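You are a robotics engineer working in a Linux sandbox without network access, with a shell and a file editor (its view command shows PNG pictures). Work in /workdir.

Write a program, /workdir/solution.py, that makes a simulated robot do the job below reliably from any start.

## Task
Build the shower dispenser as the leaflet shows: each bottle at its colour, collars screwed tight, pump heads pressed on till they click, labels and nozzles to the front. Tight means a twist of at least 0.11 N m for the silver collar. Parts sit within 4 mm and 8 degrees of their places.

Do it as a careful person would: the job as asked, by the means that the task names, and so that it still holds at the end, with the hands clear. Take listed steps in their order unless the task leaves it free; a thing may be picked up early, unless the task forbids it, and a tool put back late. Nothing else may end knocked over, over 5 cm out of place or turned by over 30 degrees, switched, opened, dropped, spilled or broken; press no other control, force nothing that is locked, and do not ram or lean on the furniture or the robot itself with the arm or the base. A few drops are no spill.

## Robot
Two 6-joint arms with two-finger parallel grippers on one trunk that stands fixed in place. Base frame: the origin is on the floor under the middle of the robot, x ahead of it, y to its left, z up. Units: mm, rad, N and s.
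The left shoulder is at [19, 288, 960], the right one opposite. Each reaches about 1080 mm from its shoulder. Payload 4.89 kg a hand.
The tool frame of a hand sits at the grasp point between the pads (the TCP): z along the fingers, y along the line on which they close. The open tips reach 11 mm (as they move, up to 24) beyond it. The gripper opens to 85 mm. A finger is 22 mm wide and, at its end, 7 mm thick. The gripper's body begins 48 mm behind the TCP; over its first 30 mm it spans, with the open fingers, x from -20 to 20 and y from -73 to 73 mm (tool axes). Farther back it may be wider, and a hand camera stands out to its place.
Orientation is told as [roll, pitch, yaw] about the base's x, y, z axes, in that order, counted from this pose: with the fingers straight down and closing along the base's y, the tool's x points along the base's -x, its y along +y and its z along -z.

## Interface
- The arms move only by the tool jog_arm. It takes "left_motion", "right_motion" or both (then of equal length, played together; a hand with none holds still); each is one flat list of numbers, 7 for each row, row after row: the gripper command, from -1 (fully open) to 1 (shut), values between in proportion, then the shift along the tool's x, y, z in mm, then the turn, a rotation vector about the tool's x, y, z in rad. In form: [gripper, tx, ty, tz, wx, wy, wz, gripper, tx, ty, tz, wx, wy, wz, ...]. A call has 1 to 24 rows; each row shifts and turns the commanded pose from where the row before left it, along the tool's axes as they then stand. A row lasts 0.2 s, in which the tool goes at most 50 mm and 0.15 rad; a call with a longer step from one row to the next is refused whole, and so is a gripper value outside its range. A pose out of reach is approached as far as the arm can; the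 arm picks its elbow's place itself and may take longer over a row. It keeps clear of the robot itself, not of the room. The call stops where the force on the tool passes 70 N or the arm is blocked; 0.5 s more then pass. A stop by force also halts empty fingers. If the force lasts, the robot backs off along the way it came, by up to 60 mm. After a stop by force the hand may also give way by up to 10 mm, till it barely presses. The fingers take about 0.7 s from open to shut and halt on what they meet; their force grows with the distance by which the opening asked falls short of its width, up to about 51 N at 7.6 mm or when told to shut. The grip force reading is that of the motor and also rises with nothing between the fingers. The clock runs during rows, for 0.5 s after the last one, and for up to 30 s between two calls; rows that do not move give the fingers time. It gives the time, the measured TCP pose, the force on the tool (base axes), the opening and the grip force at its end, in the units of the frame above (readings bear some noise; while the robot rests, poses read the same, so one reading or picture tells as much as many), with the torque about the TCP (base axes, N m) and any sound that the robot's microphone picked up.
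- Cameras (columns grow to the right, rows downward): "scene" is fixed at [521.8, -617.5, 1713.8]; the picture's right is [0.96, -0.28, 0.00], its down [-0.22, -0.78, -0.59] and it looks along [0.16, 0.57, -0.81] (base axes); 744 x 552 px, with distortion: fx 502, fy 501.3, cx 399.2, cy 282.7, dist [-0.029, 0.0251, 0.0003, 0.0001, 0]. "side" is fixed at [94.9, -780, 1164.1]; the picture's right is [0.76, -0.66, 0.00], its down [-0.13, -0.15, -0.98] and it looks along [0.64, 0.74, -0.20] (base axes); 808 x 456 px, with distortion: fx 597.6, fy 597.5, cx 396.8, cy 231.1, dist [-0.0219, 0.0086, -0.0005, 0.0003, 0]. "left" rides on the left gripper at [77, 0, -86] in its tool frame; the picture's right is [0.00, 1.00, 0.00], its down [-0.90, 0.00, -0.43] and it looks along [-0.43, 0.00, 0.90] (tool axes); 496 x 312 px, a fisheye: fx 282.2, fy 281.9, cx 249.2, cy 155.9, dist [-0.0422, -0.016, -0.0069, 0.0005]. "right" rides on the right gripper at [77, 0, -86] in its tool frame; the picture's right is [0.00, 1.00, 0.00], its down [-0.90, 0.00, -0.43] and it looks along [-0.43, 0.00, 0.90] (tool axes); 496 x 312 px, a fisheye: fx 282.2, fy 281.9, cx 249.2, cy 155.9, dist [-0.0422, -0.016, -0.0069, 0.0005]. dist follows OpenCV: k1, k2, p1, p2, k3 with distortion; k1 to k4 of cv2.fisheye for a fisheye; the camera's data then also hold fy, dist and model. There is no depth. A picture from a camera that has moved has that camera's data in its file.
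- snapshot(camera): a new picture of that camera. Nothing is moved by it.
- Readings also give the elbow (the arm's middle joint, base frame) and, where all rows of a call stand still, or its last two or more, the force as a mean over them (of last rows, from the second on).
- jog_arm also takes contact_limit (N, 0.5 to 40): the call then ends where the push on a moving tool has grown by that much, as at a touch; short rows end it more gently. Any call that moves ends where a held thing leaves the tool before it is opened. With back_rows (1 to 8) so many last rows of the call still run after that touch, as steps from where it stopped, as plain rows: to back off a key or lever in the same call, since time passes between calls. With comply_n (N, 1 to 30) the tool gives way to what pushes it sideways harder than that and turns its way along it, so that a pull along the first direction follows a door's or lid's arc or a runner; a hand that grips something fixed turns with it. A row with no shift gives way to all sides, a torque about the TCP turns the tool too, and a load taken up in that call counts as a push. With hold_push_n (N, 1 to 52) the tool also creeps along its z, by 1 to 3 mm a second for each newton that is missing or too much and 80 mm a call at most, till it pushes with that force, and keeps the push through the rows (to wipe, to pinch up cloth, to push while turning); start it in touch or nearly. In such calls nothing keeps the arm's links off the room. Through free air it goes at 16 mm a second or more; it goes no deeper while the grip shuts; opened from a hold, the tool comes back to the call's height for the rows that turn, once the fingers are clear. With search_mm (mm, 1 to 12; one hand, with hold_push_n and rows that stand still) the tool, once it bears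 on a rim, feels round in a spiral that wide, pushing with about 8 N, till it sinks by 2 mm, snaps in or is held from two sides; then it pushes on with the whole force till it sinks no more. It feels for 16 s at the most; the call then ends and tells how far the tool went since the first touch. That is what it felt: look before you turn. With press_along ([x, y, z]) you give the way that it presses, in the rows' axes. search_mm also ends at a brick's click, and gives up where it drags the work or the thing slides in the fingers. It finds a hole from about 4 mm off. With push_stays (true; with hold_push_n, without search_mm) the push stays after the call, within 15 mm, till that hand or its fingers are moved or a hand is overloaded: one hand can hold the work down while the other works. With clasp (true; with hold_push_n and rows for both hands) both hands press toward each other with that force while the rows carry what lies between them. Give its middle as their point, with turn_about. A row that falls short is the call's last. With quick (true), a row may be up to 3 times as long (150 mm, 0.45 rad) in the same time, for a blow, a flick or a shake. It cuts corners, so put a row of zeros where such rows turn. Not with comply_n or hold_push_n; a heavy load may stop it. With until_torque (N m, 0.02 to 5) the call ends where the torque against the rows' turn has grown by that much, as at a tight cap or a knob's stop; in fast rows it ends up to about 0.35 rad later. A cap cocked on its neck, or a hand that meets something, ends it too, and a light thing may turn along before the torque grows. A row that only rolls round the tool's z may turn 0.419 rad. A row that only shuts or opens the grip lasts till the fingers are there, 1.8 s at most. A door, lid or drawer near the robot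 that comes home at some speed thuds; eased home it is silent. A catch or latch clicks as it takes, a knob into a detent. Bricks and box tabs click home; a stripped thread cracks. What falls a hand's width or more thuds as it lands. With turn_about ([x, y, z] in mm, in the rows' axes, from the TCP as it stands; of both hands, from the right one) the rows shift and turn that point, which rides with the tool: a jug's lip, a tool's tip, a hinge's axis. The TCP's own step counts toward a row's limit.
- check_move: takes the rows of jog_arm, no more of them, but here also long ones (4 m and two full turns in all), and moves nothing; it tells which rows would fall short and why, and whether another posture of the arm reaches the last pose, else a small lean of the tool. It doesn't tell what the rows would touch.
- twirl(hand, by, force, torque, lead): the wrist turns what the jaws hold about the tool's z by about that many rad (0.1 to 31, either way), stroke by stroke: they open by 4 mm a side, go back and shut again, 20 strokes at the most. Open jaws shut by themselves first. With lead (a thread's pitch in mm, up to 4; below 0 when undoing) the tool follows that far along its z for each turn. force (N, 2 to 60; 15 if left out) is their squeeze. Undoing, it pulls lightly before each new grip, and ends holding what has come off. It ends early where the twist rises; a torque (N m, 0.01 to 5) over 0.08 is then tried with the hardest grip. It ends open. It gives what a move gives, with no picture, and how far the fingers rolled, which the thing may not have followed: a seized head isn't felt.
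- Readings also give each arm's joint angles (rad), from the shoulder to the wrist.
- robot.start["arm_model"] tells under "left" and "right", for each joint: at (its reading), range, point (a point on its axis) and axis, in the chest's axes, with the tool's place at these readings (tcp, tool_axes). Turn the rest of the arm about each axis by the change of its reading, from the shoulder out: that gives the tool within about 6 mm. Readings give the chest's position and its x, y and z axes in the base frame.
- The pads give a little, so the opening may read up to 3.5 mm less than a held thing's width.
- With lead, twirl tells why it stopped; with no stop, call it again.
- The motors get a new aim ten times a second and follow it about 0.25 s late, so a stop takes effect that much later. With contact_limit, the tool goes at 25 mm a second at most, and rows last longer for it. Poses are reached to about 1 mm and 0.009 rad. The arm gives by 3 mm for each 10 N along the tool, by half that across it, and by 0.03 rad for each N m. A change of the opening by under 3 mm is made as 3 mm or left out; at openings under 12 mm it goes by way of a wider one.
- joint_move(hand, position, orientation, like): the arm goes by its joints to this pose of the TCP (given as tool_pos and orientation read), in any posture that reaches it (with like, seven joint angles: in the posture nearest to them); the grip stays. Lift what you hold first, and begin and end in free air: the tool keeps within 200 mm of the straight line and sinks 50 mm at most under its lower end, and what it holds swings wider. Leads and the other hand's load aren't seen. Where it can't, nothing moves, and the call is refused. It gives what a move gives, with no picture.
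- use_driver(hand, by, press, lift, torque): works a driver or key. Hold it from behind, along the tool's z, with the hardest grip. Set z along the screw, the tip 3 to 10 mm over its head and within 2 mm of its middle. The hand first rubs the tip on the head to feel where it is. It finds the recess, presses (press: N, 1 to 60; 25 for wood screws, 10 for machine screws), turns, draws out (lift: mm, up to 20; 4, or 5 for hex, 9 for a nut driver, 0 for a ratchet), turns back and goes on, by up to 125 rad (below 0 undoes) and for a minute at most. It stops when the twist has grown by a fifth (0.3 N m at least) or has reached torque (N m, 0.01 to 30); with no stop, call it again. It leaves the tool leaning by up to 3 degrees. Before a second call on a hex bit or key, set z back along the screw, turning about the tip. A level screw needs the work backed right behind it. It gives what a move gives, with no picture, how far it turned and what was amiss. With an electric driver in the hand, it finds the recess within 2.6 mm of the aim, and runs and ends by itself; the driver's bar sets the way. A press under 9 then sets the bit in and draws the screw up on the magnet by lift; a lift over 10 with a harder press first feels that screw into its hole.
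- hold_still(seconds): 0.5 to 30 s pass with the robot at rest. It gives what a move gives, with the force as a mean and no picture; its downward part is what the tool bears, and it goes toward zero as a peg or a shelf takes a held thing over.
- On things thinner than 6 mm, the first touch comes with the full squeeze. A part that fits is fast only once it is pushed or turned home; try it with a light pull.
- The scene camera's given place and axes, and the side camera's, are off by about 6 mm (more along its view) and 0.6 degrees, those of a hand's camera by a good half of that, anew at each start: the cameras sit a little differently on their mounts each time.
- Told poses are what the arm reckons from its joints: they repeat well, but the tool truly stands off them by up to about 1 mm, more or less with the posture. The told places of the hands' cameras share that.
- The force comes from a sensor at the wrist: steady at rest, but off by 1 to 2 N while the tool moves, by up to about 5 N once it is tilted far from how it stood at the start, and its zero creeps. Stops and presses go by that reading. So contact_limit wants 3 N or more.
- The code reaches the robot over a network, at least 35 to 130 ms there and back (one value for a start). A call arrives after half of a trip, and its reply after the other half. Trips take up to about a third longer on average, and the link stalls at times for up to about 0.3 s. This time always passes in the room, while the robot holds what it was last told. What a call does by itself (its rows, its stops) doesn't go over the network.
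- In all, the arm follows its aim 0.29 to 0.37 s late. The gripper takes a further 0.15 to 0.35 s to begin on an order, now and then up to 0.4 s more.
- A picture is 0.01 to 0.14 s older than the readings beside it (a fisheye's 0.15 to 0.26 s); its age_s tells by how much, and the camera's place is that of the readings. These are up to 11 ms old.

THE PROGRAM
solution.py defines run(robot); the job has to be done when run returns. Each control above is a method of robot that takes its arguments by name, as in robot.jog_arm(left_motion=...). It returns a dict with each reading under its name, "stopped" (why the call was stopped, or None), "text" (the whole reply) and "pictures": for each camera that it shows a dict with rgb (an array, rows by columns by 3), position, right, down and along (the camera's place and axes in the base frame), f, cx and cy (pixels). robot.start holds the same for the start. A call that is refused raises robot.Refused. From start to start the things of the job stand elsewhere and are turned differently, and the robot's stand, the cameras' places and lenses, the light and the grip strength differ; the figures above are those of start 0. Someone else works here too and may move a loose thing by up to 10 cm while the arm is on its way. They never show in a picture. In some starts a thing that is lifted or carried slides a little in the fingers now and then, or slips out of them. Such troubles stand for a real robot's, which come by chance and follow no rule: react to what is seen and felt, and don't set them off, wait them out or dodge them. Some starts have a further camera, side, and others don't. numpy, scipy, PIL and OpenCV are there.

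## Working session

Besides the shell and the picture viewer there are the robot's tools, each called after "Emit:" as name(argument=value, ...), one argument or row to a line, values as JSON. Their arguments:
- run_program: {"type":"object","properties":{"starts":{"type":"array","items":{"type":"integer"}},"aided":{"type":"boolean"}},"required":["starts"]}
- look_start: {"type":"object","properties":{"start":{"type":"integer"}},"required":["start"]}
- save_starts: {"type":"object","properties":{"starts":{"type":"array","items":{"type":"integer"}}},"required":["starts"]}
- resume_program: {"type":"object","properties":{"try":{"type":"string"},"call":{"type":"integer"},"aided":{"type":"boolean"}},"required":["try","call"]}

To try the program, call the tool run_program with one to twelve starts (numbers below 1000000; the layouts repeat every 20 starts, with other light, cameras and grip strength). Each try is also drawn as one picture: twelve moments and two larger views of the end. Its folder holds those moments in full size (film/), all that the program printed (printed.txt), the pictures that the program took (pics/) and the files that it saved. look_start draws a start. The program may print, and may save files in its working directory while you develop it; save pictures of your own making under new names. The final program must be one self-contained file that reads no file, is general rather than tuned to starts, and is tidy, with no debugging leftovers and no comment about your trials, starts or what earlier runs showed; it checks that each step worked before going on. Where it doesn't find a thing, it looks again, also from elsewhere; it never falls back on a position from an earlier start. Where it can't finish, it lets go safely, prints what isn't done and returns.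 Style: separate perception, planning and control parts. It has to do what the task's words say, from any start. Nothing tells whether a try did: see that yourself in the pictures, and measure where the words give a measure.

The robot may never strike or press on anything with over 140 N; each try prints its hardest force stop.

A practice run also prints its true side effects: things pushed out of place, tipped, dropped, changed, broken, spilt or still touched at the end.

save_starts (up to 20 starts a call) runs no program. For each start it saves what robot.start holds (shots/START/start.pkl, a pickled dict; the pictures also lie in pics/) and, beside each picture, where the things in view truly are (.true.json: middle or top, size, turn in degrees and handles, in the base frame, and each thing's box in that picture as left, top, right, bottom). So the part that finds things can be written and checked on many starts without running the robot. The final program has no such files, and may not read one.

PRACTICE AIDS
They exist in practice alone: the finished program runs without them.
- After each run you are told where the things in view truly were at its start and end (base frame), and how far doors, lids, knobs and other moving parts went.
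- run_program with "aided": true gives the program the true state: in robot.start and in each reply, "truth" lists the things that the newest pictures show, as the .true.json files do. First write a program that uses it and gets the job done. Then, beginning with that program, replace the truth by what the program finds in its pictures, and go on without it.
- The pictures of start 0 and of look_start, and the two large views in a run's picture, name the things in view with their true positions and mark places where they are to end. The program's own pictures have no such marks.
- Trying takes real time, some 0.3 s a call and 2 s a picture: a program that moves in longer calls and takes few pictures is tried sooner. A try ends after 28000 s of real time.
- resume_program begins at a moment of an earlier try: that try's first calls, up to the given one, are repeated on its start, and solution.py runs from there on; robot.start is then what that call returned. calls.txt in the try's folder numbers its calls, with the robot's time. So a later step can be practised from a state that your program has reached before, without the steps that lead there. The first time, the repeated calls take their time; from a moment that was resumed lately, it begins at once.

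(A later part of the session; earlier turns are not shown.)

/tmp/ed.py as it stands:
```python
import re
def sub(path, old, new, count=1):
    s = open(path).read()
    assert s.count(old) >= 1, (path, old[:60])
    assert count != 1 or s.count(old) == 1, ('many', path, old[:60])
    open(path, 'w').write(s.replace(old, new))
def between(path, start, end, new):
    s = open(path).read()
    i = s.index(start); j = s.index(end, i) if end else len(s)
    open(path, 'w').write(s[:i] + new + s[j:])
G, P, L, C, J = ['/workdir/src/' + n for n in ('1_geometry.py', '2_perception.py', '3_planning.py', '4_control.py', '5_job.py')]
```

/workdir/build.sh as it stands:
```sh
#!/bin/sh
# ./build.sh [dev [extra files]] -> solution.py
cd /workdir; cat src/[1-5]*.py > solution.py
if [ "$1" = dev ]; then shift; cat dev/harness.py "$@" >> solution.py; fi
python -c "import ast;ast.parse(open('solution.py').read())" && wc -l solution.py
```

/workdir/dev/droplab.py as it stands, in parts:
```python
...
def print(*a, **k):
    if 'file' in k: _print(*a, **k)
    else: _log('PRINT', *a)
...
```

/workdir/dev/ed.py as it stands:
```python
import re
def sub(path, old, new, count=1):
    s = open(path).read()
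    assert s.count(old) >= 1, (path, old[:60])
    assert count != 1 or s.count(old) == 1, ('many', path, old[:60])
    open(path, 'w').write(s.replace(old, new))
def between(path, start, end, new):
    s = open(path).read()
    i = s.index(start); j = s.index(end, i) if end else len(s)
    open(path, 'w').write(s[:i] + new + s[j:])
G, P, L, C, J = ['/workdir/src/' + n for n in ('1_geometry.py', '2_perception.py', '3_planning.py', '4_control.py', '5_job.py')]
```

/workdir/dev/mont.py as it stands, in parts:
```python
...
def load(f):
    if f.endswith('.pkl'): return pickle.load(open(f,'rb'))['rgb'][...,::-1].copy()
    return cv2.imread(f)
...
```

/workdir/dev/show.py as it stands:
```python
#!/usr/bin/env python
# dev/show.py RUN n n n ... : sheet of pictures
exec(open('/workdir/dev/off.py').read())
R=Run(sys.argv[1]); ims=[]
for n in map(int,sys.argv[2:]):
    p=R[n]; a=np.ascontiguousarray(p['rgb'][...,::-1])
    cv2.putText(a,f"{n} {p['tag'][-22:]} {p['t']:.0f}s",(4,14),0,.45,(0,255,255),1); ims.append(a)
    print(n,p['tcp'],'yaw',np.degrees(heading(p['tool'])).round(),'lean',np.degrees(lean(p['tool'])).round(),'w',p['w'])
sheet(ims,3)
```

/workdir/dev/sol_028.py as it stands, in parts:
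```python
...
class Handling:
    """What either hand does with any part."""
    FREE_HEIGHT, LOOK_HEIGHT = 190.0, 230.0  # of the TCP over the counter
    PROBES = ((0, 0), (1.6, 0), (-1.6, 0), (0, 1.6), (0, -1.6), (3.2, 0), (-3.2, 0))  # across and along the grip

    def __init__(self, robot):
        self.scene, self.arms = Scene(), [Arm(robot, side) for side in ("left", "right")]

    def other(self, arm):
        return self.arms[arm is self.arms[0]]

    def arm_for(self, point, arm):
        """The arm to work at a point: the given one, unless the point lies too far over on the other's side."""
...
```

```bash
cd /workdir && cmp solution.py dev/sol_028.py && echo same; grep -n -E "green|lowered|FEEL|PRINT|SLIP|heard" runs/030_start185/log.txt | awk -F: '$1<75' | cut -c1-170 | tail -28; ls runs/031_start200/pics | grep png | sed -n 14,48p | tr '\n' ' '
```

```text
same
3:57s #12 sight green bottle ['[628.1 207.9 845.7] 5 t0 err [ 0.1 -0.1 -0.3 -0.2  0. ]']
6:57s #12 sight green bottle []
10:57s tags ['green', 'purple', 'orange'] [577.7  23.1 837.7] -76.0
15:98s tags ['green', 'purple', 'orange'] [562.4  10.2 837.7] -90.0
16:108s #18 sight green bottle ['[628.4 207.6 845.7] 4 t0 err [ 0.4 -0.4 -0.3 -1.3  0. ]']
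20:116s #19 refit green bottle sup 0.85 n201 d [-0.3 -0.7  0. ] 1.6 err [ 0.2 -1.  -0.3  0.4  0. ]
21:122s #20 refit green bottle sup 0.76 n212 d [ 0.2 -0.   0. ] 0.2 err [ 0.4 -1.1 -0.3  0.6  0. ]
22:124s took green bottle w 45.1 yaw -85 lean 0 cost 1 at [628.2 207.7 929.1]
24:127s #21 grip green bottle w 45.1 sup 1 d [0. 0. 0.] [0. 0. 0.] after err [ 0.1 -0.6 -0.5 -0.   0. ]
25:131s FEEL caught at [-0.1 -0.  28.2] [ 0.3 -0.1  0.9]
26:134s FEEL caught at [-0.4 -0.  27.9] [-0.8  0.2  1.3]
27:138s FEEL caught at [ 0.7 -0.1 28. ] [-0.3 -0.7  1.1]
28:141s FEEL caught at [ 0.  -0.1 28. ] [-0.2  0.3  0.9]
29:144s FEEL caught at [-0.6  0.5 27.8] [-0.7 -0.5  1.3]
30:148s FEEL caught at [ 0.2 -0.1 27.9] [-0.3  0.1  2.6]
31:151s FEEL caught at [ 0.6  0.2 27.8] [-0.5 -0.3  1.7]
32:151s lowered green bottle False off [ 0.5  3.4 27.8] F [-0.5 -0.3  1.7]
33:151s PRINT The green bottle did not go home.
38:167s #25 grip green bottle w 44.8 sup 1 d [0. 0. 0.] [0. 0. 0.] after err [ 0.1 -0.7 -0.2  0.7  0. ]
39:172s lowered green bottle True off [ 0.5 -0.3 -0.2] F [-0.2 -0.3  0.6]
41:180s #26 refit green bottle top sup 0.93 n155 d [1.3 0.3 0. ] -0.2 err [ 0.9  0.2 -0.3 -0.4  0. ]
42:180s #26 seated green bottle err [ 0.9  0.2 -0.3 -0.4  0. ]
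48:207s lowered orange bottle True off [ 0.  -0.4  0.1] F [-0.6 -0.5  1.3]
57:242s lowered purple bottle True off [-0.2 -0.5  0.2] F [-0.1  0.1  2. ]
65:266s #37 refit green bottle top sup 1.00 n33 d [-1.  -0.7  0. ] 0.0 err [ 0.6 -0.1 -0.3 -0.6  0. ]
69:271s lowered lock plate True off [-0.1 -0.   1.7] F [-0.1 -0.6  0.9]
030_right.png 032_right.png 035_right.png 038_right.png 042_right.png 053_right.png 057_left.png 059_left.png 062_left.png 066_left.png 069_left.png 073_left.png 094_left.png 096_left.png 098_left.png 101_left.png 121_left.png 123_left.png 125_left.png 127_left.png 147_left.png 149_left.png 151_left.png 163_left.png 165_left.png 167_left.png 171_left.png 174_left.png 177_left.png 196_left.png 198_left.png 201_left.png 203_left.png 209_left.png 213_left.png 
```

```bash
cd /workdir && sed -n 11,40p runs/030_start185/log.txt | grep -v FEEL | cut -c1-190; python - <<'E'
import pickle,glob,numpy as np
for n in (15,20,21,22,24,25,26):
    f=glob.glob(f'/workdir/runs/030_start185/{n:03d}_*.pkl')[0]; p=pickle.load(open(f,'rb'))
    print(f.split('/')[-1][:-4],round(p['t']),p['tool'][:3,3].round(1),[(x['name'][:7],np.round(x['centre'],1).tolist(),round(x['yaw'],1),round(x['tilt'],1)) for x in p['truth'] if x['name'][:5] in('dispe','green')])
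E
python dev/show.py 030_start185 21 25 >/dev/null
```

```text
75s #13 refit caddy sup 0.87 n286 d [ 0.9 -0.2  0. ] 0.0 err [ 0.6 -0.  -0.3 -0.4  0. ]
80s #14 refit caddy sup 0.82 n165 d [-0.1  0.5  0. ] -0.1 err [ 0.5  0.5 -0.3 -0.5  0. ]
82s took caddy w 72.0 yaw -76 lean 0 cost 1 at [578.2  22.5 867.8]
98s #15 refit caddy sup 0.98 n307 d [-0.   0.7  0. ] 0.1 err [-0.6  0.2 -0.3 -0.3  0. ]
98s tags ['green', 'purple', 'orange'] [562.4  10.2 837.7] -90.0
108s #18 sight green bottle ['[628.4 207.6 845.7] 4 t0 err [ 0.4 -0.4 -0.3 -1.3  0. ]']
108s #18 sight purple bottle ['[614.4 367.4 845.7] 6 t0 err [ 0.4  0.4 -0.3  1.3  0. ]']
108s #18 sight orange bottle ['[620.6 287.5 845.7] 6 t0 err [-0.4  0.5 -0.3  1.   0. ]']
108s #18 sight lock plate ['[531.5 279.8 854.3] 95 t0 err [ 0.5 -0.2 -0.7 -0.   0. ]']
116s #19 refit green bottle sup 0.85 n201 d [-0.3 -0.7  0. ] 1.6 err [ 0.2 -1.  -0.3  0.4  0. ]
122s #20 refit green bottle sup 0.76 n212 d [ 0.2 -0.   0. ] 0.2 err [ 0.4 -1.1 -0.3  0.6  0. ]
124s took green bottle w 45.1 yaw -85 lean 0 cost 1 at [628.2 207.7 929.1]
127s #21 refit caddy sup 0.58 n68 d [0.3 1.6 0. ] -0.1 err [-0.3  1.8 -0.3 -0.4  0. ]
127s #21 grip green bottle w 45.1 sup 1 d [0. 0. 0.] [0. 0. 0.] after err [ 0.1 -0.6 -0.5 -0.   0. ]
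151s lowered green bottle False off [ 0.5  3.4 27.8] F [-0.5 -0.3  1.7]
151s PRINT The green bottle did not go home.
163s #24 refit caddy sup 0.85 n512 d [ 0.9 -0.3  0. ] 0.3 err [-0.8  0.2 -0.3 -0.2  0. ]
163s #24 refit caddy sup 0.65 n519 d [1.2 0.3 0. ] 0.0 err [-0.4 60.3 -0.3 -0.5  0. ]
163s #24 refit caddy sup 0.58 n517 d [ 0.7 -0.7  0. ] 0.4 err [ -1.  -59.8  -0.3  -0.1   0. ]
167s #25 refit caddy sup 0.58 n64 d [ 0.6 -0.5  0. ] -0.1 err [-0.1 -0.3 -0.3 -0.4  0. ]
167s #25 grip green bottle w 44.8 sup 1 d [0. 0. 0.] [0. 0. 0.] after err [ 0.1 -0.7 -0.2  0.7  0. ]
172s lowered green bottle True off [ 0.5 -0.3 -0.2] F [-0.2 -0.3  0.6]
180s #26 refit caddy sup 0.98 n252 d [-0.4  0.3  0. ] 0.2 err [-0.6 -0.  -0.3 -0.1  0. ]
015_set_out_caddy 98 [ 501.6    8.7 1007. ] [('dispens', [563.0, 10.0, 857.0], -90.0, 0), ('green s', [628.0, 208.0, 899.0], -85.0, 0)]
020_fit_bottles-take-close_in 122 [628.9 206.7 929. ] [('dispens', [563.0, 10.0, 857.0], -90.0, 0), ('green s', [628.0, 208.0, 899.0], -85.0, 0)]
021_fit_bottles-aim 127 [563.3  70.1 978.9] [('dispens', [563.0, 10.0, 857.0], -90.0, 0), ('green s', [563.0, 70.0, 949.0], -90.0, 0)]
022_fit_bottles-find_again 156 [ 526.   -25.3 1067.5] [('dispens', [563.0, 10.0, 857.0], -90.0, 0), ('green s', [526.0, -25.0, 1038.0], 0.0, 0)]
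024_fit_bottles-find_again 163 [ 540.7    4.6 1068. ] [('dispens', [563.0, 10.0, 857.0], -90.0, 0), ('green s', [541.0, 5.0, 1038.0], -51.0, 0)]
025_fit_bottles-aim 167 [563.1  71.  978.2] [('dispens', [563.0, 10.0, 857.0], -90.0, 0), ('green s', [563.0, 71.0, 948.0], -91.0, 0)]
026_fit_bottles-inspect 180 [ 563.    69.6 1037.5] [('dispens', [563.0, 10.0, 857.0], -90.0, 0), ('green s', [563.0, 70.0, 901.0], -90.0, 0)]
```

View /workdir/v/m.png

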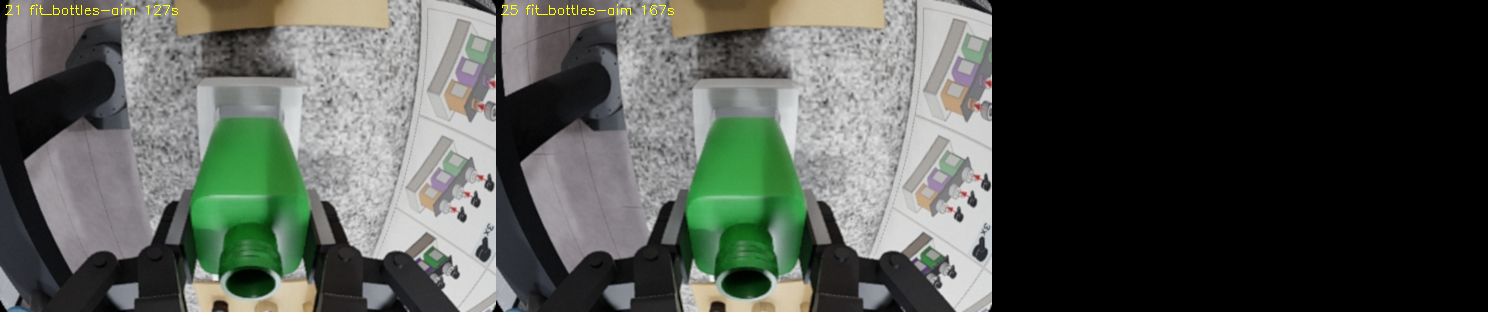

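```bash
cd /workdir && cat > dev/aimstat.py <<'E'
import glob,re,numpy as np
num=lambda s:np.array(s.split(),float)
rows={}
for f in sorted(glob.glob('/workdir/runs/0[12][0-9]_*/log.txt')+glob.glob('/workdir/runs/03*/log.txt')):
    if int(f.split('/')[-2][:3])<12: continue
    L=open(f).read().split('\n')
    for i,l in enumerate(L):
        m=re.search(r'#(\d+) grip (.*?) w',l)
        if not m: continue
        for k in range(i-1,max(i-6,0),-1):
            c=re.search(r'#(\d+) refit caddy sup (\S+) n(\d+) d \[(.*?)\] (\S+) err \[(.*?)\]',L[k])
            if c and c[1]==m[1]:
                d,e=num(c[4]),num(c[6]); low=next((x for x in L[i:i+12] if 'lowered' in x),'')
                if np.abs(d[:2]).max()<4 and np.abs(e[:2]).max()<6:
                    feel=sum('FEEL' in x for x in L[i:i+12][:next((j for j,x in enumerate(L[i:i+12]) if 'lowered' in x),0)])
                    rows.setdefault(m[2].split()[-1] if 'bottle' not in m[2] else m[2],[]).append([float(c[2]),int(c[3]),*e[:2],*(e-np.r_[d,0,0])[:2],feel,'False' in low])
                break
np.set_printoptions(precision=2,suppress=True)
for k,v in rows.items():
    v=np.array(v); q=lambda a:np.percentile(np.linalg.norm(a,axis=1),[50,90,100])
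    print(f'{k:14s} n{len(v):4d} sup {np.median(v[:,0]):.2f} edges',np.percentile(v[:,1],[10,50,90]).round(),'fit err',q(v[:,2:4]),'prior err',q(v[:,4:6]),'caught',(v[:,6]>0).mean().round(2),'failed',v[:,7].mean().round(2))
v=np.vstack([np.array(v) for k,v in rows.items() if 'bottle' in k])
for lo,hi in((0,80),(80,120),(120,999)):
    s=v[(v[:,1]>=lo)&(v[:,1]<hi)]
    if len(s): print(lo,hi,len(s),'fit',q(s[:,2:4]),'prior',q(s[:,4:6]),'caught',(s[:,6]>0).mean().round(2))
E
python dev/aimstat.py
```

```text
green bottle   n  56 sup 0.85 edges [ 63.  70. 148.] fit err [0.7  1.3  2.12] prior err [0.63 1.37 2.02] caught 0.09 failed 0.05
orange bottle  n  56 sup 0.85 edges [ 78. 148. 165.] fit err [0.72 1.5  2.14] prior err [0.67 1.41 2.  ] caught 0.12 failed 0.05
purple bottle  n  53 sup 0.90 edges [ 97. 109. 114.] fit err [0.57 1.37 1.88] prior err [0.67 1.43 1.97] caught 0.09 failed 0.0
plate          n  48 sup 0.94 edges [40. 61. 71.] fit err [0.7  1.63 2.21] prior err [0.82 1.46 1.75] caught 0.04 failed 0.0
pump           n 150 sup 0.97 edges [ 68.  86. 110.] fit err [0.71 1.25 1.99] prior err [0.81 1.39 2.4 ] caught 0.0 failed 0.0
collar         n 155 sup 0.96 edges [ 92. 109. 117.] fit err [0.64 1.27 1.94] prior err [0.64 1.22 2.06] caught 0.05 failed 0.04
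head           n 157 sup 0.96 edges [ 93. 111. 120.] fit err [0.64 1.3  1.84] prior err [0.71 1.41 3.83] caught 0.13 failed 0.13
0 80 43 fit [0.71 1.47 2.14] prior [0.63 1.55 2.02] caught 0.23
80 120 61 fit [0.67 1.3  2.02] prior [0.67 1.36 1.97] caught 0.1
120 999 61 fit [0.71 1.39 1.96] prior [0.58 1.41 1.66] caught 0.02
```

```bash
cd /workdir && cat >> dev/aimstat.py <<'E'
print('--- caught bottles: sup edges fit_err prior_err feels failed')
for r in v[v[:,6]>0]: print(r.round(1).tolist(),end=' | ')
d=np.linalg.norm(v[:,2:4]-v[:,4:6],axis=1)
print()
for lo,hi in((0,.5),(.5,1),(1,9)):
    s=v[(d>=lo)&(d<hi)]; print('|d|',lo,hi,len(s),'caught',(s[:,6]>0).mean().round(2),'fit',q(s[:,2:4]),'prior',q(s[:,4:6]))
E
python dev/aimstat.py | sed -n '/^---/,$p'; python - <<'E'
import cv2,json,numpy as np
P='/workdir/runs/031_start200/pics/'
ims=[cv2.imread(P+f'{n:03d}_left.png') for n in (73,101,127,177)]
for n in (73,101,127,177,203): print(n,json.load(open(P+f'{n:03d}_left.json'))['position'])
cv2.imwrite('/workdir/v/m.png',np.hstack([i[40:312,130:370] for i in ims]))
E
```

```text
--- caught bottles: sup edges fit_err prior_err feels failed
[0.8, 62.0, 0.1, -0.8, 0.0, -0.1, 2.0, 0.0] | [0.6, 64.0, 1.5, -0.2, 1.6, 0.2, 7.0, 1.0] | [0.8, 66.0, 0.5, 1.2, -0.3, 0.7, 1.0, 0.0] | [0.6, 65.0, 0.3, -0.3, 0.4, -0.1, 7.0, 1.0] | [0.6, 68.0, -0.3, 1.8, -0.6, 0.2, 7.0, 1.0] | [0.8, 64.0, 0.2, -1.1, -0.8, -1.0, 5.0, 0.0] | [0.9, 80.0, -0.4, 0.6, -1.1, 0.5, 1.0, 0.0] | [0.8, 77.0, -0.0, 0.3, 0.1, 0.2, 7.0, 1.0] | [0.9, 75.0, -0.1, 0.1, -0.6, 0.0, 7.0, 1.0] | [0.8, 77.0, 0.4, 0.0, -0.3, -0.3, 7.0, 1.0] | [0.8, 76.0, 0.3, 0.3, -0.9, 0.2, 1.0, 0.0] | [0.8, 160.0, 0.9, 0.2, 0.3, 0.3, 1.0, 0.0] | [0.9, 96.0, -0.2, 0.1, 0.1, 0.2, 1.0, 0.0] | [1.0, 97.0, 0.0, -0.7, 0.0, -0.1, 1.0, 0.0] | [0.9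, 109.0, 1.0, 0.0, 0.9, 0.0, 1.0, 0.0] | [0.9, 110.0, 0.1, -0.4, -0.4, -0.1, 1.0, 0.0] | [1.0, 102.0, -0.1, 0.9, -0.4, 0.4, 1.0, 0.0] | 
|d| 0 0.5 60 caught 0.08 fit [0.61 1.32 2.14] prior [0.6  1.34 2.  ]
|d| 0.5 1 82 caught 0.11 fit [0.67 1.38 2.12] prior [0.63 1.41 1.97]
|d| 1 9 23 caught 0.13 fit [0.91 1.51 1.82] prior [0.82 1.42 2.02]
73 [668.3, 64.2, 1063.7]
101 [667.3, 62.9, 1064.5]
127 [668.2, 63.5, 1064.8]
177 [668.3, 63.8, 1065.2]
203 [667.7, 63.7, 1065.2]
```

View /workdir/v/m.png

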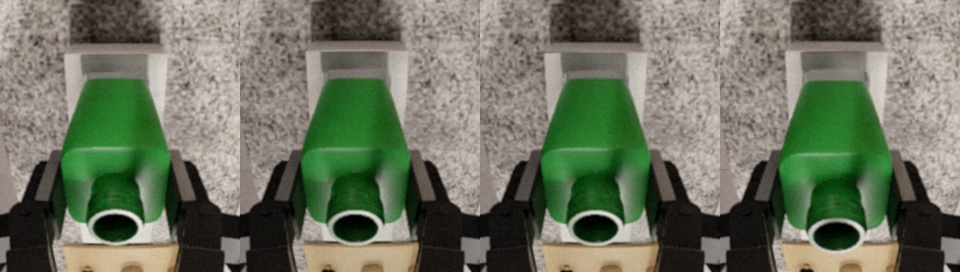

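```bash
cd /workdir && for f in $(grep -l "lowered .* bottle False" runs/0[123][0-9]_*/log.txt | awk -F/ '$2>="012"'); do echo "== $f"; grep -E "grip .* bottle|lowered .* bottle|took .* bottle" $f | grep -B2 -A2 "bottle False" | grep -v "^--" | sed -E 's/ bottle//; s/sup 1 d//; s/ F \[.*//; s/cost.*//' | cut -c1-110; done | head -48
```

```text
== runs/017_start74/log.txt
160s took orange w 45.1 yaw 87 lean 0 
165s #26 grip orange w 44.8  [0. 0. 0.] [0. 0. 0.] after err [ 0.2 -1.8 15.9  0.2  0. ]
191s lowered orange False off [-0.8  0.1 15.6]
210s #30 grip orange w 44.8  [0. 0. 0.] [0. 0. 0.] after err [-0.4 -1.5 19.  -0.1  1. ]
237s lowered orange False off [-0.   0.4 18.2]
255s #34 grip orange w 44.8  [0. 0. 0.] [0. 0. 0.] after err [ 0.2 -1.5 18.2  0.3  0. ]
282s lowered orange False off [ 0.4 -0.3 18. ]
406s took orange w 45.1 yaw 89 lean 0 
410s #55 grip orange w 44.8  [0. 0. 0.] [0. 0. 0.] after err [-0.3  0.1  4.3  0.2  0. ]
== runs/026_start85/log.txt
125s took green w 45.1 yaw -85 lean 0 
128s #21 grip green w 45.1  [0. 0. 0.] [0. 0. 0.] after err [ 1.  -0.8  0.6  0.8  1. ]
152s lowered green False off [ 0.4  3.3 27.5]
167s #25 grip green w 45.1  [0. 0. 0.] [0. 0. 0.] after err [ 0.9 -1.2 -0.5  0.5  1. ]
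172s lowered green True off [ 0.7 -0.8 -0.4]
== runs/027_start85/log.txt
124s took green w 45.1 yaw -85 lean 0 
126s #21 grip green w 45.1  [0. 0. 0.] [0. 0. 0.] after err [-0.  -0.4  0.6 -0.   1. ]
150s lowered green False off [ 0.   3.5 27.7]
166s #25 grip green w 44.9  [0. 0. 0.] [0. 0. 0.] after err [ 0.3 -0.5  3.1 -0.3  0. ]
171s lowered green True off [-0.4  0.2  2.3]
== runs/030_start185/log.txt
124s took green w 45.1 yaw -85 lean 0 
127s #21 grip green w 45.1  [0. 0. 0.] [0. 0. 0.] after err [ 0.1 -0.6 -0.5 -0.   0. ]
151s lowered green False off [ 0.5  3.4 27.8]
167s #25 grip green w 44.8  [0. 0. 0.] [0. 0. 0.] after err [ 0.1 -0.7 -0.2  0.7  0. ]
172s lowered green True off [ 0.5 -0.3 -0.2]
```

```bash
cd /workdir && cat > /tmp/e6.py <<'E'
exec(open('/workdir/dev/ed.py').read())
sub(C, '''    PROBES = ((0, 0), (1.6, 0), (-1.6, 0), (0, 1.6), (0, -1.6), (3.2, 0), (-3.2, 0))  # across and along the grip
''', '''    # Where a part that catches is tried next: shifts across and along the line on which the fingers close.
    PROBES = ((0, 0), (1.6, 0), (-1.6, 0), (0, 1.6), (0, -1.6), *product((1.5, -1.5), repeat=2), (3.2, 0), (-3.2, 0))
''')
E
python /tmp/e6.py && ./build.sh dev
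```

```text
2214 solution.py
```

Emit:
run_program(
  starts=[200,185],
  aided=true,
)

```text
start 200: the program ran to its end; ended at 2566 s after 1356 calls; force stops 0; side effects: none; picture: runs/032_start200/film.png
truly, at the start (base frame, mm): dispenser caddy middle [703.0, -110.0, 857.0], turned 138.0 degrees; green shampoo bottle middle [740.0, 135.0, 899.0], turned -84.0 degrees; white pump middle [747.0, -275.0, 906.0], turned -90.0 degrees; purple conditioner bottle middle [722.0, 294.0, 899.0], turned -84.0 degrees; white pump middle [747.0, -355.0, 906.0], turned -90.0 degrees; orange body wash bottle middle [719.0, 230.0, 899.0], turned 89.0 degrees; white pump middle [747.0, -435.0, 906.0], turned -90.0 degrees; black lock plate middle [641.0, 204.0, 857.0], turned -84.0 degrees; silver collar middle [690.0, -275.0, 855.0], turned -90.0 degrees; black pump head middle [628.0, -295.0, 856.0], turned -6.0 degrees; silver collar middle [690.0, -355.0, 855.0], turned -90.0 degrees; black pump head middle [630.0, -356.0, 856.0], turned 0.0 degrees; silver collar middle [690.0, -435.0, 855.0], turned -90.0 degrees; black pump head middle [630.0, -436.0, 856.0], turned 0.0 degrees; bottle board middle [691.0, 210.0, 846.0], turned -84.0 degrees; pump board middle [685.0, -355.0, 878.0], turned -90.0 degrees
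truly, at the end (base frame, mm): dispenser caddy middle [669.0, -74.0, 857.0], turned -90.0 degrees; green shampoo bottle middle [670.0, -14.0, 901.0], turned -92.0 degrees; white pump middle [669.0, -14.0, 921.0], turned -94.0 degrees; purple conditioner bottle middle [669.0, -74.0, 901.0], turned -93.0 degrees; white pump middle [669.0, -75.0, 921.0], turned -65.0 degrees; orange body wash bottle middle [669.0, -134.0, 901.0], turned -93.0 degrees; white pump middle [668.0, -135.0, 921.0], turned -63.0 degrees; black lock plate middle [670.0, -75.0, 935.0], turned -91.0 degrees; silver collar middle [670.0, -14.0, 950.0], turned -88.0 degrees; black pump head middle [658.0, -14.0, 978.0], turned -90.0 degrees; silver collar middle [669.0, -74.0, 950.0], turned -87.0 degrees; black pump head middle [657.0, -75.0, 978.0], turned -91.0 degrees; silver collar middle [669.0, -134.0, 950.0], turned -90.0 degrees; black pump head middle [657.0, -135.0, 978.0], turned -90.0 degrees; pump board middle [685.0, -355.0, 878.0], turned -90.0 degrees
truly, parts that move: UV steriliser start button slides from 0 (shut) to 2 (open) mm: -0 at the start, -0 to -0 on the way, -0 at the end; wax pot's bail turns from 0 (shut) to 180 (open) degrees: -0 at the start, -0 to -0 on the way, -0 at the end; make-up drawer slides from 0 (shut) to 360 (open) mm: 0 at the start, 0 to 0 on the way, 0 at the end; UV steriliser lid turns from 0 (shut) to 105 (open) degrees: -0 at the start, -0 to -0 on the way, -0 at the end; heated roller set switch turns from 0 (shut) to 14 (open) degrees: -0 at the start, -0 to -0 on the way, -0 at the end; nail drawer slides from 0 (shut) to 360 (open) mm: 0 at the start, 0 to 0 on the way, 0 at the end
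The green bottle did not go home.
The green bottle did not go home.
The green bottle did not go home.
Starting anew: the green bottle would not go home.
The green bottle did not go home.
The green bottle did not go home.
The green bottle did not go home.
Starting anew: the green bottle would not go home.
The green bottle did not go home.
The green bottle did not go home.
The green bottle did not go home.
Starting anew: the green bottle would not go home.
The green bottle did not go home.
The green bottle did not go home.
The green bottle did not go home.
Starting anew: the green bottle would not go home.
The green bottle did not go home.
The green bottle did not go home.
The green bottle did not go home.
Starting anew: the green bottle would not go home.
The green bottle did not go home.
The green bottle did not go home.
The green bottle did not go home.
Starting anew: the green bottle would not go home.
The green bottle did not go home.
The green bottle did not go home.
The green bottle did not go home.
Starting anew: the green bottle would not go home.
The green bottle did not go home.
The green bottle did not go home.
The green bottle did not go home.
Starting anew: the green bottle would not go home.
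The green bottle did not go home.
The green bottle did not go home.
The dispenser is built.
t 2566 pics 214 real 3221

start 185: the program ran to its end; ended at 768 s after 388 calls; force stops 0; side effects: none; picture: runs/032_start185/film.png
truly, at the start (base frame, mm): dispenser caddy middle [578.0, 23.0, 857.0], turned -76.0 degrees; green shampoo bottle middle [628.0, 208.0, 899.0], turned -85.0 degrees; white pump middle [643.0, -182.0, 906.0], turned -87.0 degrees; purple conditioner bottle middle [614.0, 367.0, 899.0], turned -85.0 degrees; white pump middle [646.0, -262.0, 906.0], turned -87.0 degrees; orange body wash bottle middle [621.0, 287.0, 899.0], turned -85.0 degrees; white pump middle [650.0, -342.0, 906.0], turned -87.0 degrees; black lock plate middle [531.0, 280.0, 857.0], turned -85.0 degrees; silver collar middle [586.0, -185.0, 855.0], turned -87.0 degrees; black pump head middle [526.0, -189.0, 856.0], turned 3.0 degrees; silver collar middle [590.0, -265.0, 855.0], turned -87.0 degrees; black pump head middle [510.0, -264.0, 856.0], turned -31.0 degrees; silver collar middle [593.0, -345.0, 855.0], turned -87.0 degrees; black pump head middle [533.0, -348.0, 856.0], turned 3.0 degrees; pump board middle [585.0, -265.0, 878.0], turned -87.0 degrees; bottle board middle [581.0, 284.0, 846.0], turned -85.0 degrees
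truly, at the end (base frame, mm): dispenser caddy middle [561.0, 9.0, 857.0], turned -90.0 degrees; green shampoo bottle middle [561.0, 70.0, 901.0], turned -92.0 degrees; white pump middle [561.0, 69.0, 921.0], turned -93.0 degrees; purple conditioner bottle middle [561.0, 10.0, 901.0], turned -93.0 degrees; white pump middle [561.0, 10.0, 921.0], turned -98.0 degrees; orange body wash bottle middle [561.0, -51.0, 901.0], turned -92.0 degrees; white pump middle [561.0, -51.0, 921.0], turned -91.0 degrees; black lock plate middle [561.0, 8.0, 935.0], turned -89.0 degrees; silver collar middle [561.0, 70.0, 950.0], turned -88.0 degrees; black pump head middle [549.0, 69.0, 978.0], turned -88.0 degrees; silver collar middle [561.0, 10.0, 950.0], turned -89.0 degrees; black pump head middle [550.0, -51.0, 978.0], turned -90.0 degrees; silver collar middle [561.0, -51.0, 950.0], turned -87.0 degrees; black pump head middle [549.0, 9.0, 978.0], turned -89.0 degrees; bottle board middle [581.0, 284.0, 846.0], turned -85.0 degrees; pump board middle [584.0, -265.0, 878.0], turned -88.0 degrees
truly, parts that move: UV steriliser start button slides from 0 (shut) to 2 (open) mm: -0 at the start, -0 to -0 on the way, -0 at the end; wax pot's bail turns from 0 (shut) to 180 (open) degrees: -0 at the start, -0 to -0 on the way, -0 at the end; nail drawer slides from 0 (shut) to 360 (open) mm: 0 at the start, 0 to 0 on the way, 0 at the end
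The dispenser is built.
t 768 pics 71 real 1187
```

```bash
cd /workdir && ./build.sh && for r in 032_start200 032_start185; do echo == $r; awk '/took green/{p=1} p{print} /seated green/{exit}' runs/$r/log.txt | sed -E 's/ F \[.*//' | cut -c1-110 | head -32; done
```

```text
2131 solution.py
== 032_start200
126s took green bottle w 44.9 yaw -84 lean 0 cost 1 at [740.  134.5 929.9]
130s #21 refit caddy sup 0.67 n67 d [ 0.4 -0.1  0. ] 0.2 err [-0.5  0.6 -0.5 -0.2  0. ]
130s #21 grip green bottle w 44.9 sup 1 d [0. 0. 0.] [0. 0. 0.] after err [-0.3 -0.1  0.   0.   1. ]
133s FEEL caught at [ 0.1  0.2 28.1] [0.  0.4 1.7]
137s FEEL caught at [ 0.1 -0.2 28.1] [0.4 0.5 1.5]
140s FEEL caught at [ 0.2 -0.2 28.3] [0.3 0.4 1. ]
144s FEEL caught at [ 0.2  0.3 27.9] [0.9 0.4 2. ]
147s FEEL caught at [-0.5  0.5 28. ] [-0.1  0.3  0.5]
151s FEEL caught at [-0.  -0.2 28.1] [0.2 0.8 1.2]
154s FEEL caught at [ 0.1 -0.2 27.7] [0.4 0.8 0.9]
158s FEEL caught at [ 0.6 -0.6 28.1] [ 0.8 -0.1  1.1]
161s FEEL caught at [-0.9  0.6 27.7] [1.2 0.3 1.2]
165s FEEL caught at [ 0.6 -0.3 28. ] [ 0.7 -0.1  1.7]
168s FEEL caught at [ 0.1  0.1 27.8] [0.3 0.3 1. ]
168s lowered green bottle False off [ 0.2  3.4 27.8]
168s PRINT The green bottle did not go home.
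181s #24 refit caddy sup 0.96 n488 d [0.  0.8 0. ] 0.3 err [-0.9 -0.6 -0.5 -0.2  0. ]
181s #24 refit caddy sup 0.60 n470 d [-0.2  0.2  0. ] 0.4 err [ -1.1 -60.8  -0.5  -0.1   0. ]
181s #24 refit caddy sup 0.67 n491 d [0.2 1.4 0. ] 0.2 err [-0.7 59.6 -0.5 -0.3  0. ]
184s #25 refit caddy sup 0.63 n62 d [ 0.9 -1.7  0. ] 0.2 err [ 0.  -2.3 -0.5 -0.   0. ]
184s #25 grip green bottle w 44.9 sup 1 d [0. 0. 0.] [0. 0. 0.] after err [ 0.2  0.3 -0.9 -0.2  0. ]
188s FEEL caught at [ 0.4 -0.6 27.8] [1.1 0.3 1. ]
192s FEEL caught at [ 0.1 -0.1 27.8] [0.6 0.6 0.9]
195s FEEL caught at [ 0.2  0.3 27.6] [0.6 0.6 0.6]
199s FEEL caught at [-0.5  0.1 27.6] [0.7 0.3 1.4]
202s FEEL caught at [ 0.5  0.4 27.6] [0.  0.2 1.9]
206s FEEL caught at [ 0.1 -0.6 27.6] [1.  0.  1.4]
209s FEEL caught at [ 0.   0.1 27.8] [1.4 1.1 1.8]
213s FEEL caught at [-0.6 -0.4 27.5] [0.6 0.1 2.1]
216s FEEL caught at [-0.5  0.4 27.6] [0.7 0.7 1. ]
220s FEEL caught at [ 0.9  0.2 27.7] [0.8 0.1 0.9]
223s FEEL caught at [-0.5 -0.4 27.5] [ 0.4 -0.1  1.6]
== 032_start185
122s took green bottle w 45.1 yaw -85 lean 0 cost 1 at [628.5 207.6 930.5]
125s #21 refit caddy sup 0.66 n67 d [0.5 0.7 0. ] -0.2 err [ 0.2  1.2 -0.  -0.3  0. ]
125s #21 grip green bottle w 45.1 sup 1 d [0. 0. 0.] [0. 0. 0.] after err [-0.5 -0.   0.2  0.3  1. ]
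130s lowered green bottle True off [ 0.5 -0.6 -0.1]
138s #22 refit caddy sup 0.97 n252 d [-0.6 -0.5  0. ] 0.3 err [-0.4  0.7 -0.   0.1  0. ]
138s #22 refit green bottle top sup 0.91 n155 d [1.1 0.5 0. ] -0.5 err [ 0.6  0.2 -0.   0.5  0. ]
138s #22 seated green bottle err [ 0.6  0.2 -0.   0.5  0. ]
```

```bash
cd /workdir && ls && wc -l src/*.py
```

```text
build.sh
dev
pics
runs
shots
solution.py
src
start0
tr.py
v
   365 src/1_geometry.py
   461 src/2_perception.py
   457 src/3_planning.py
   323 src/4_control.py
   525 src/5_job.py
  2131 total
```

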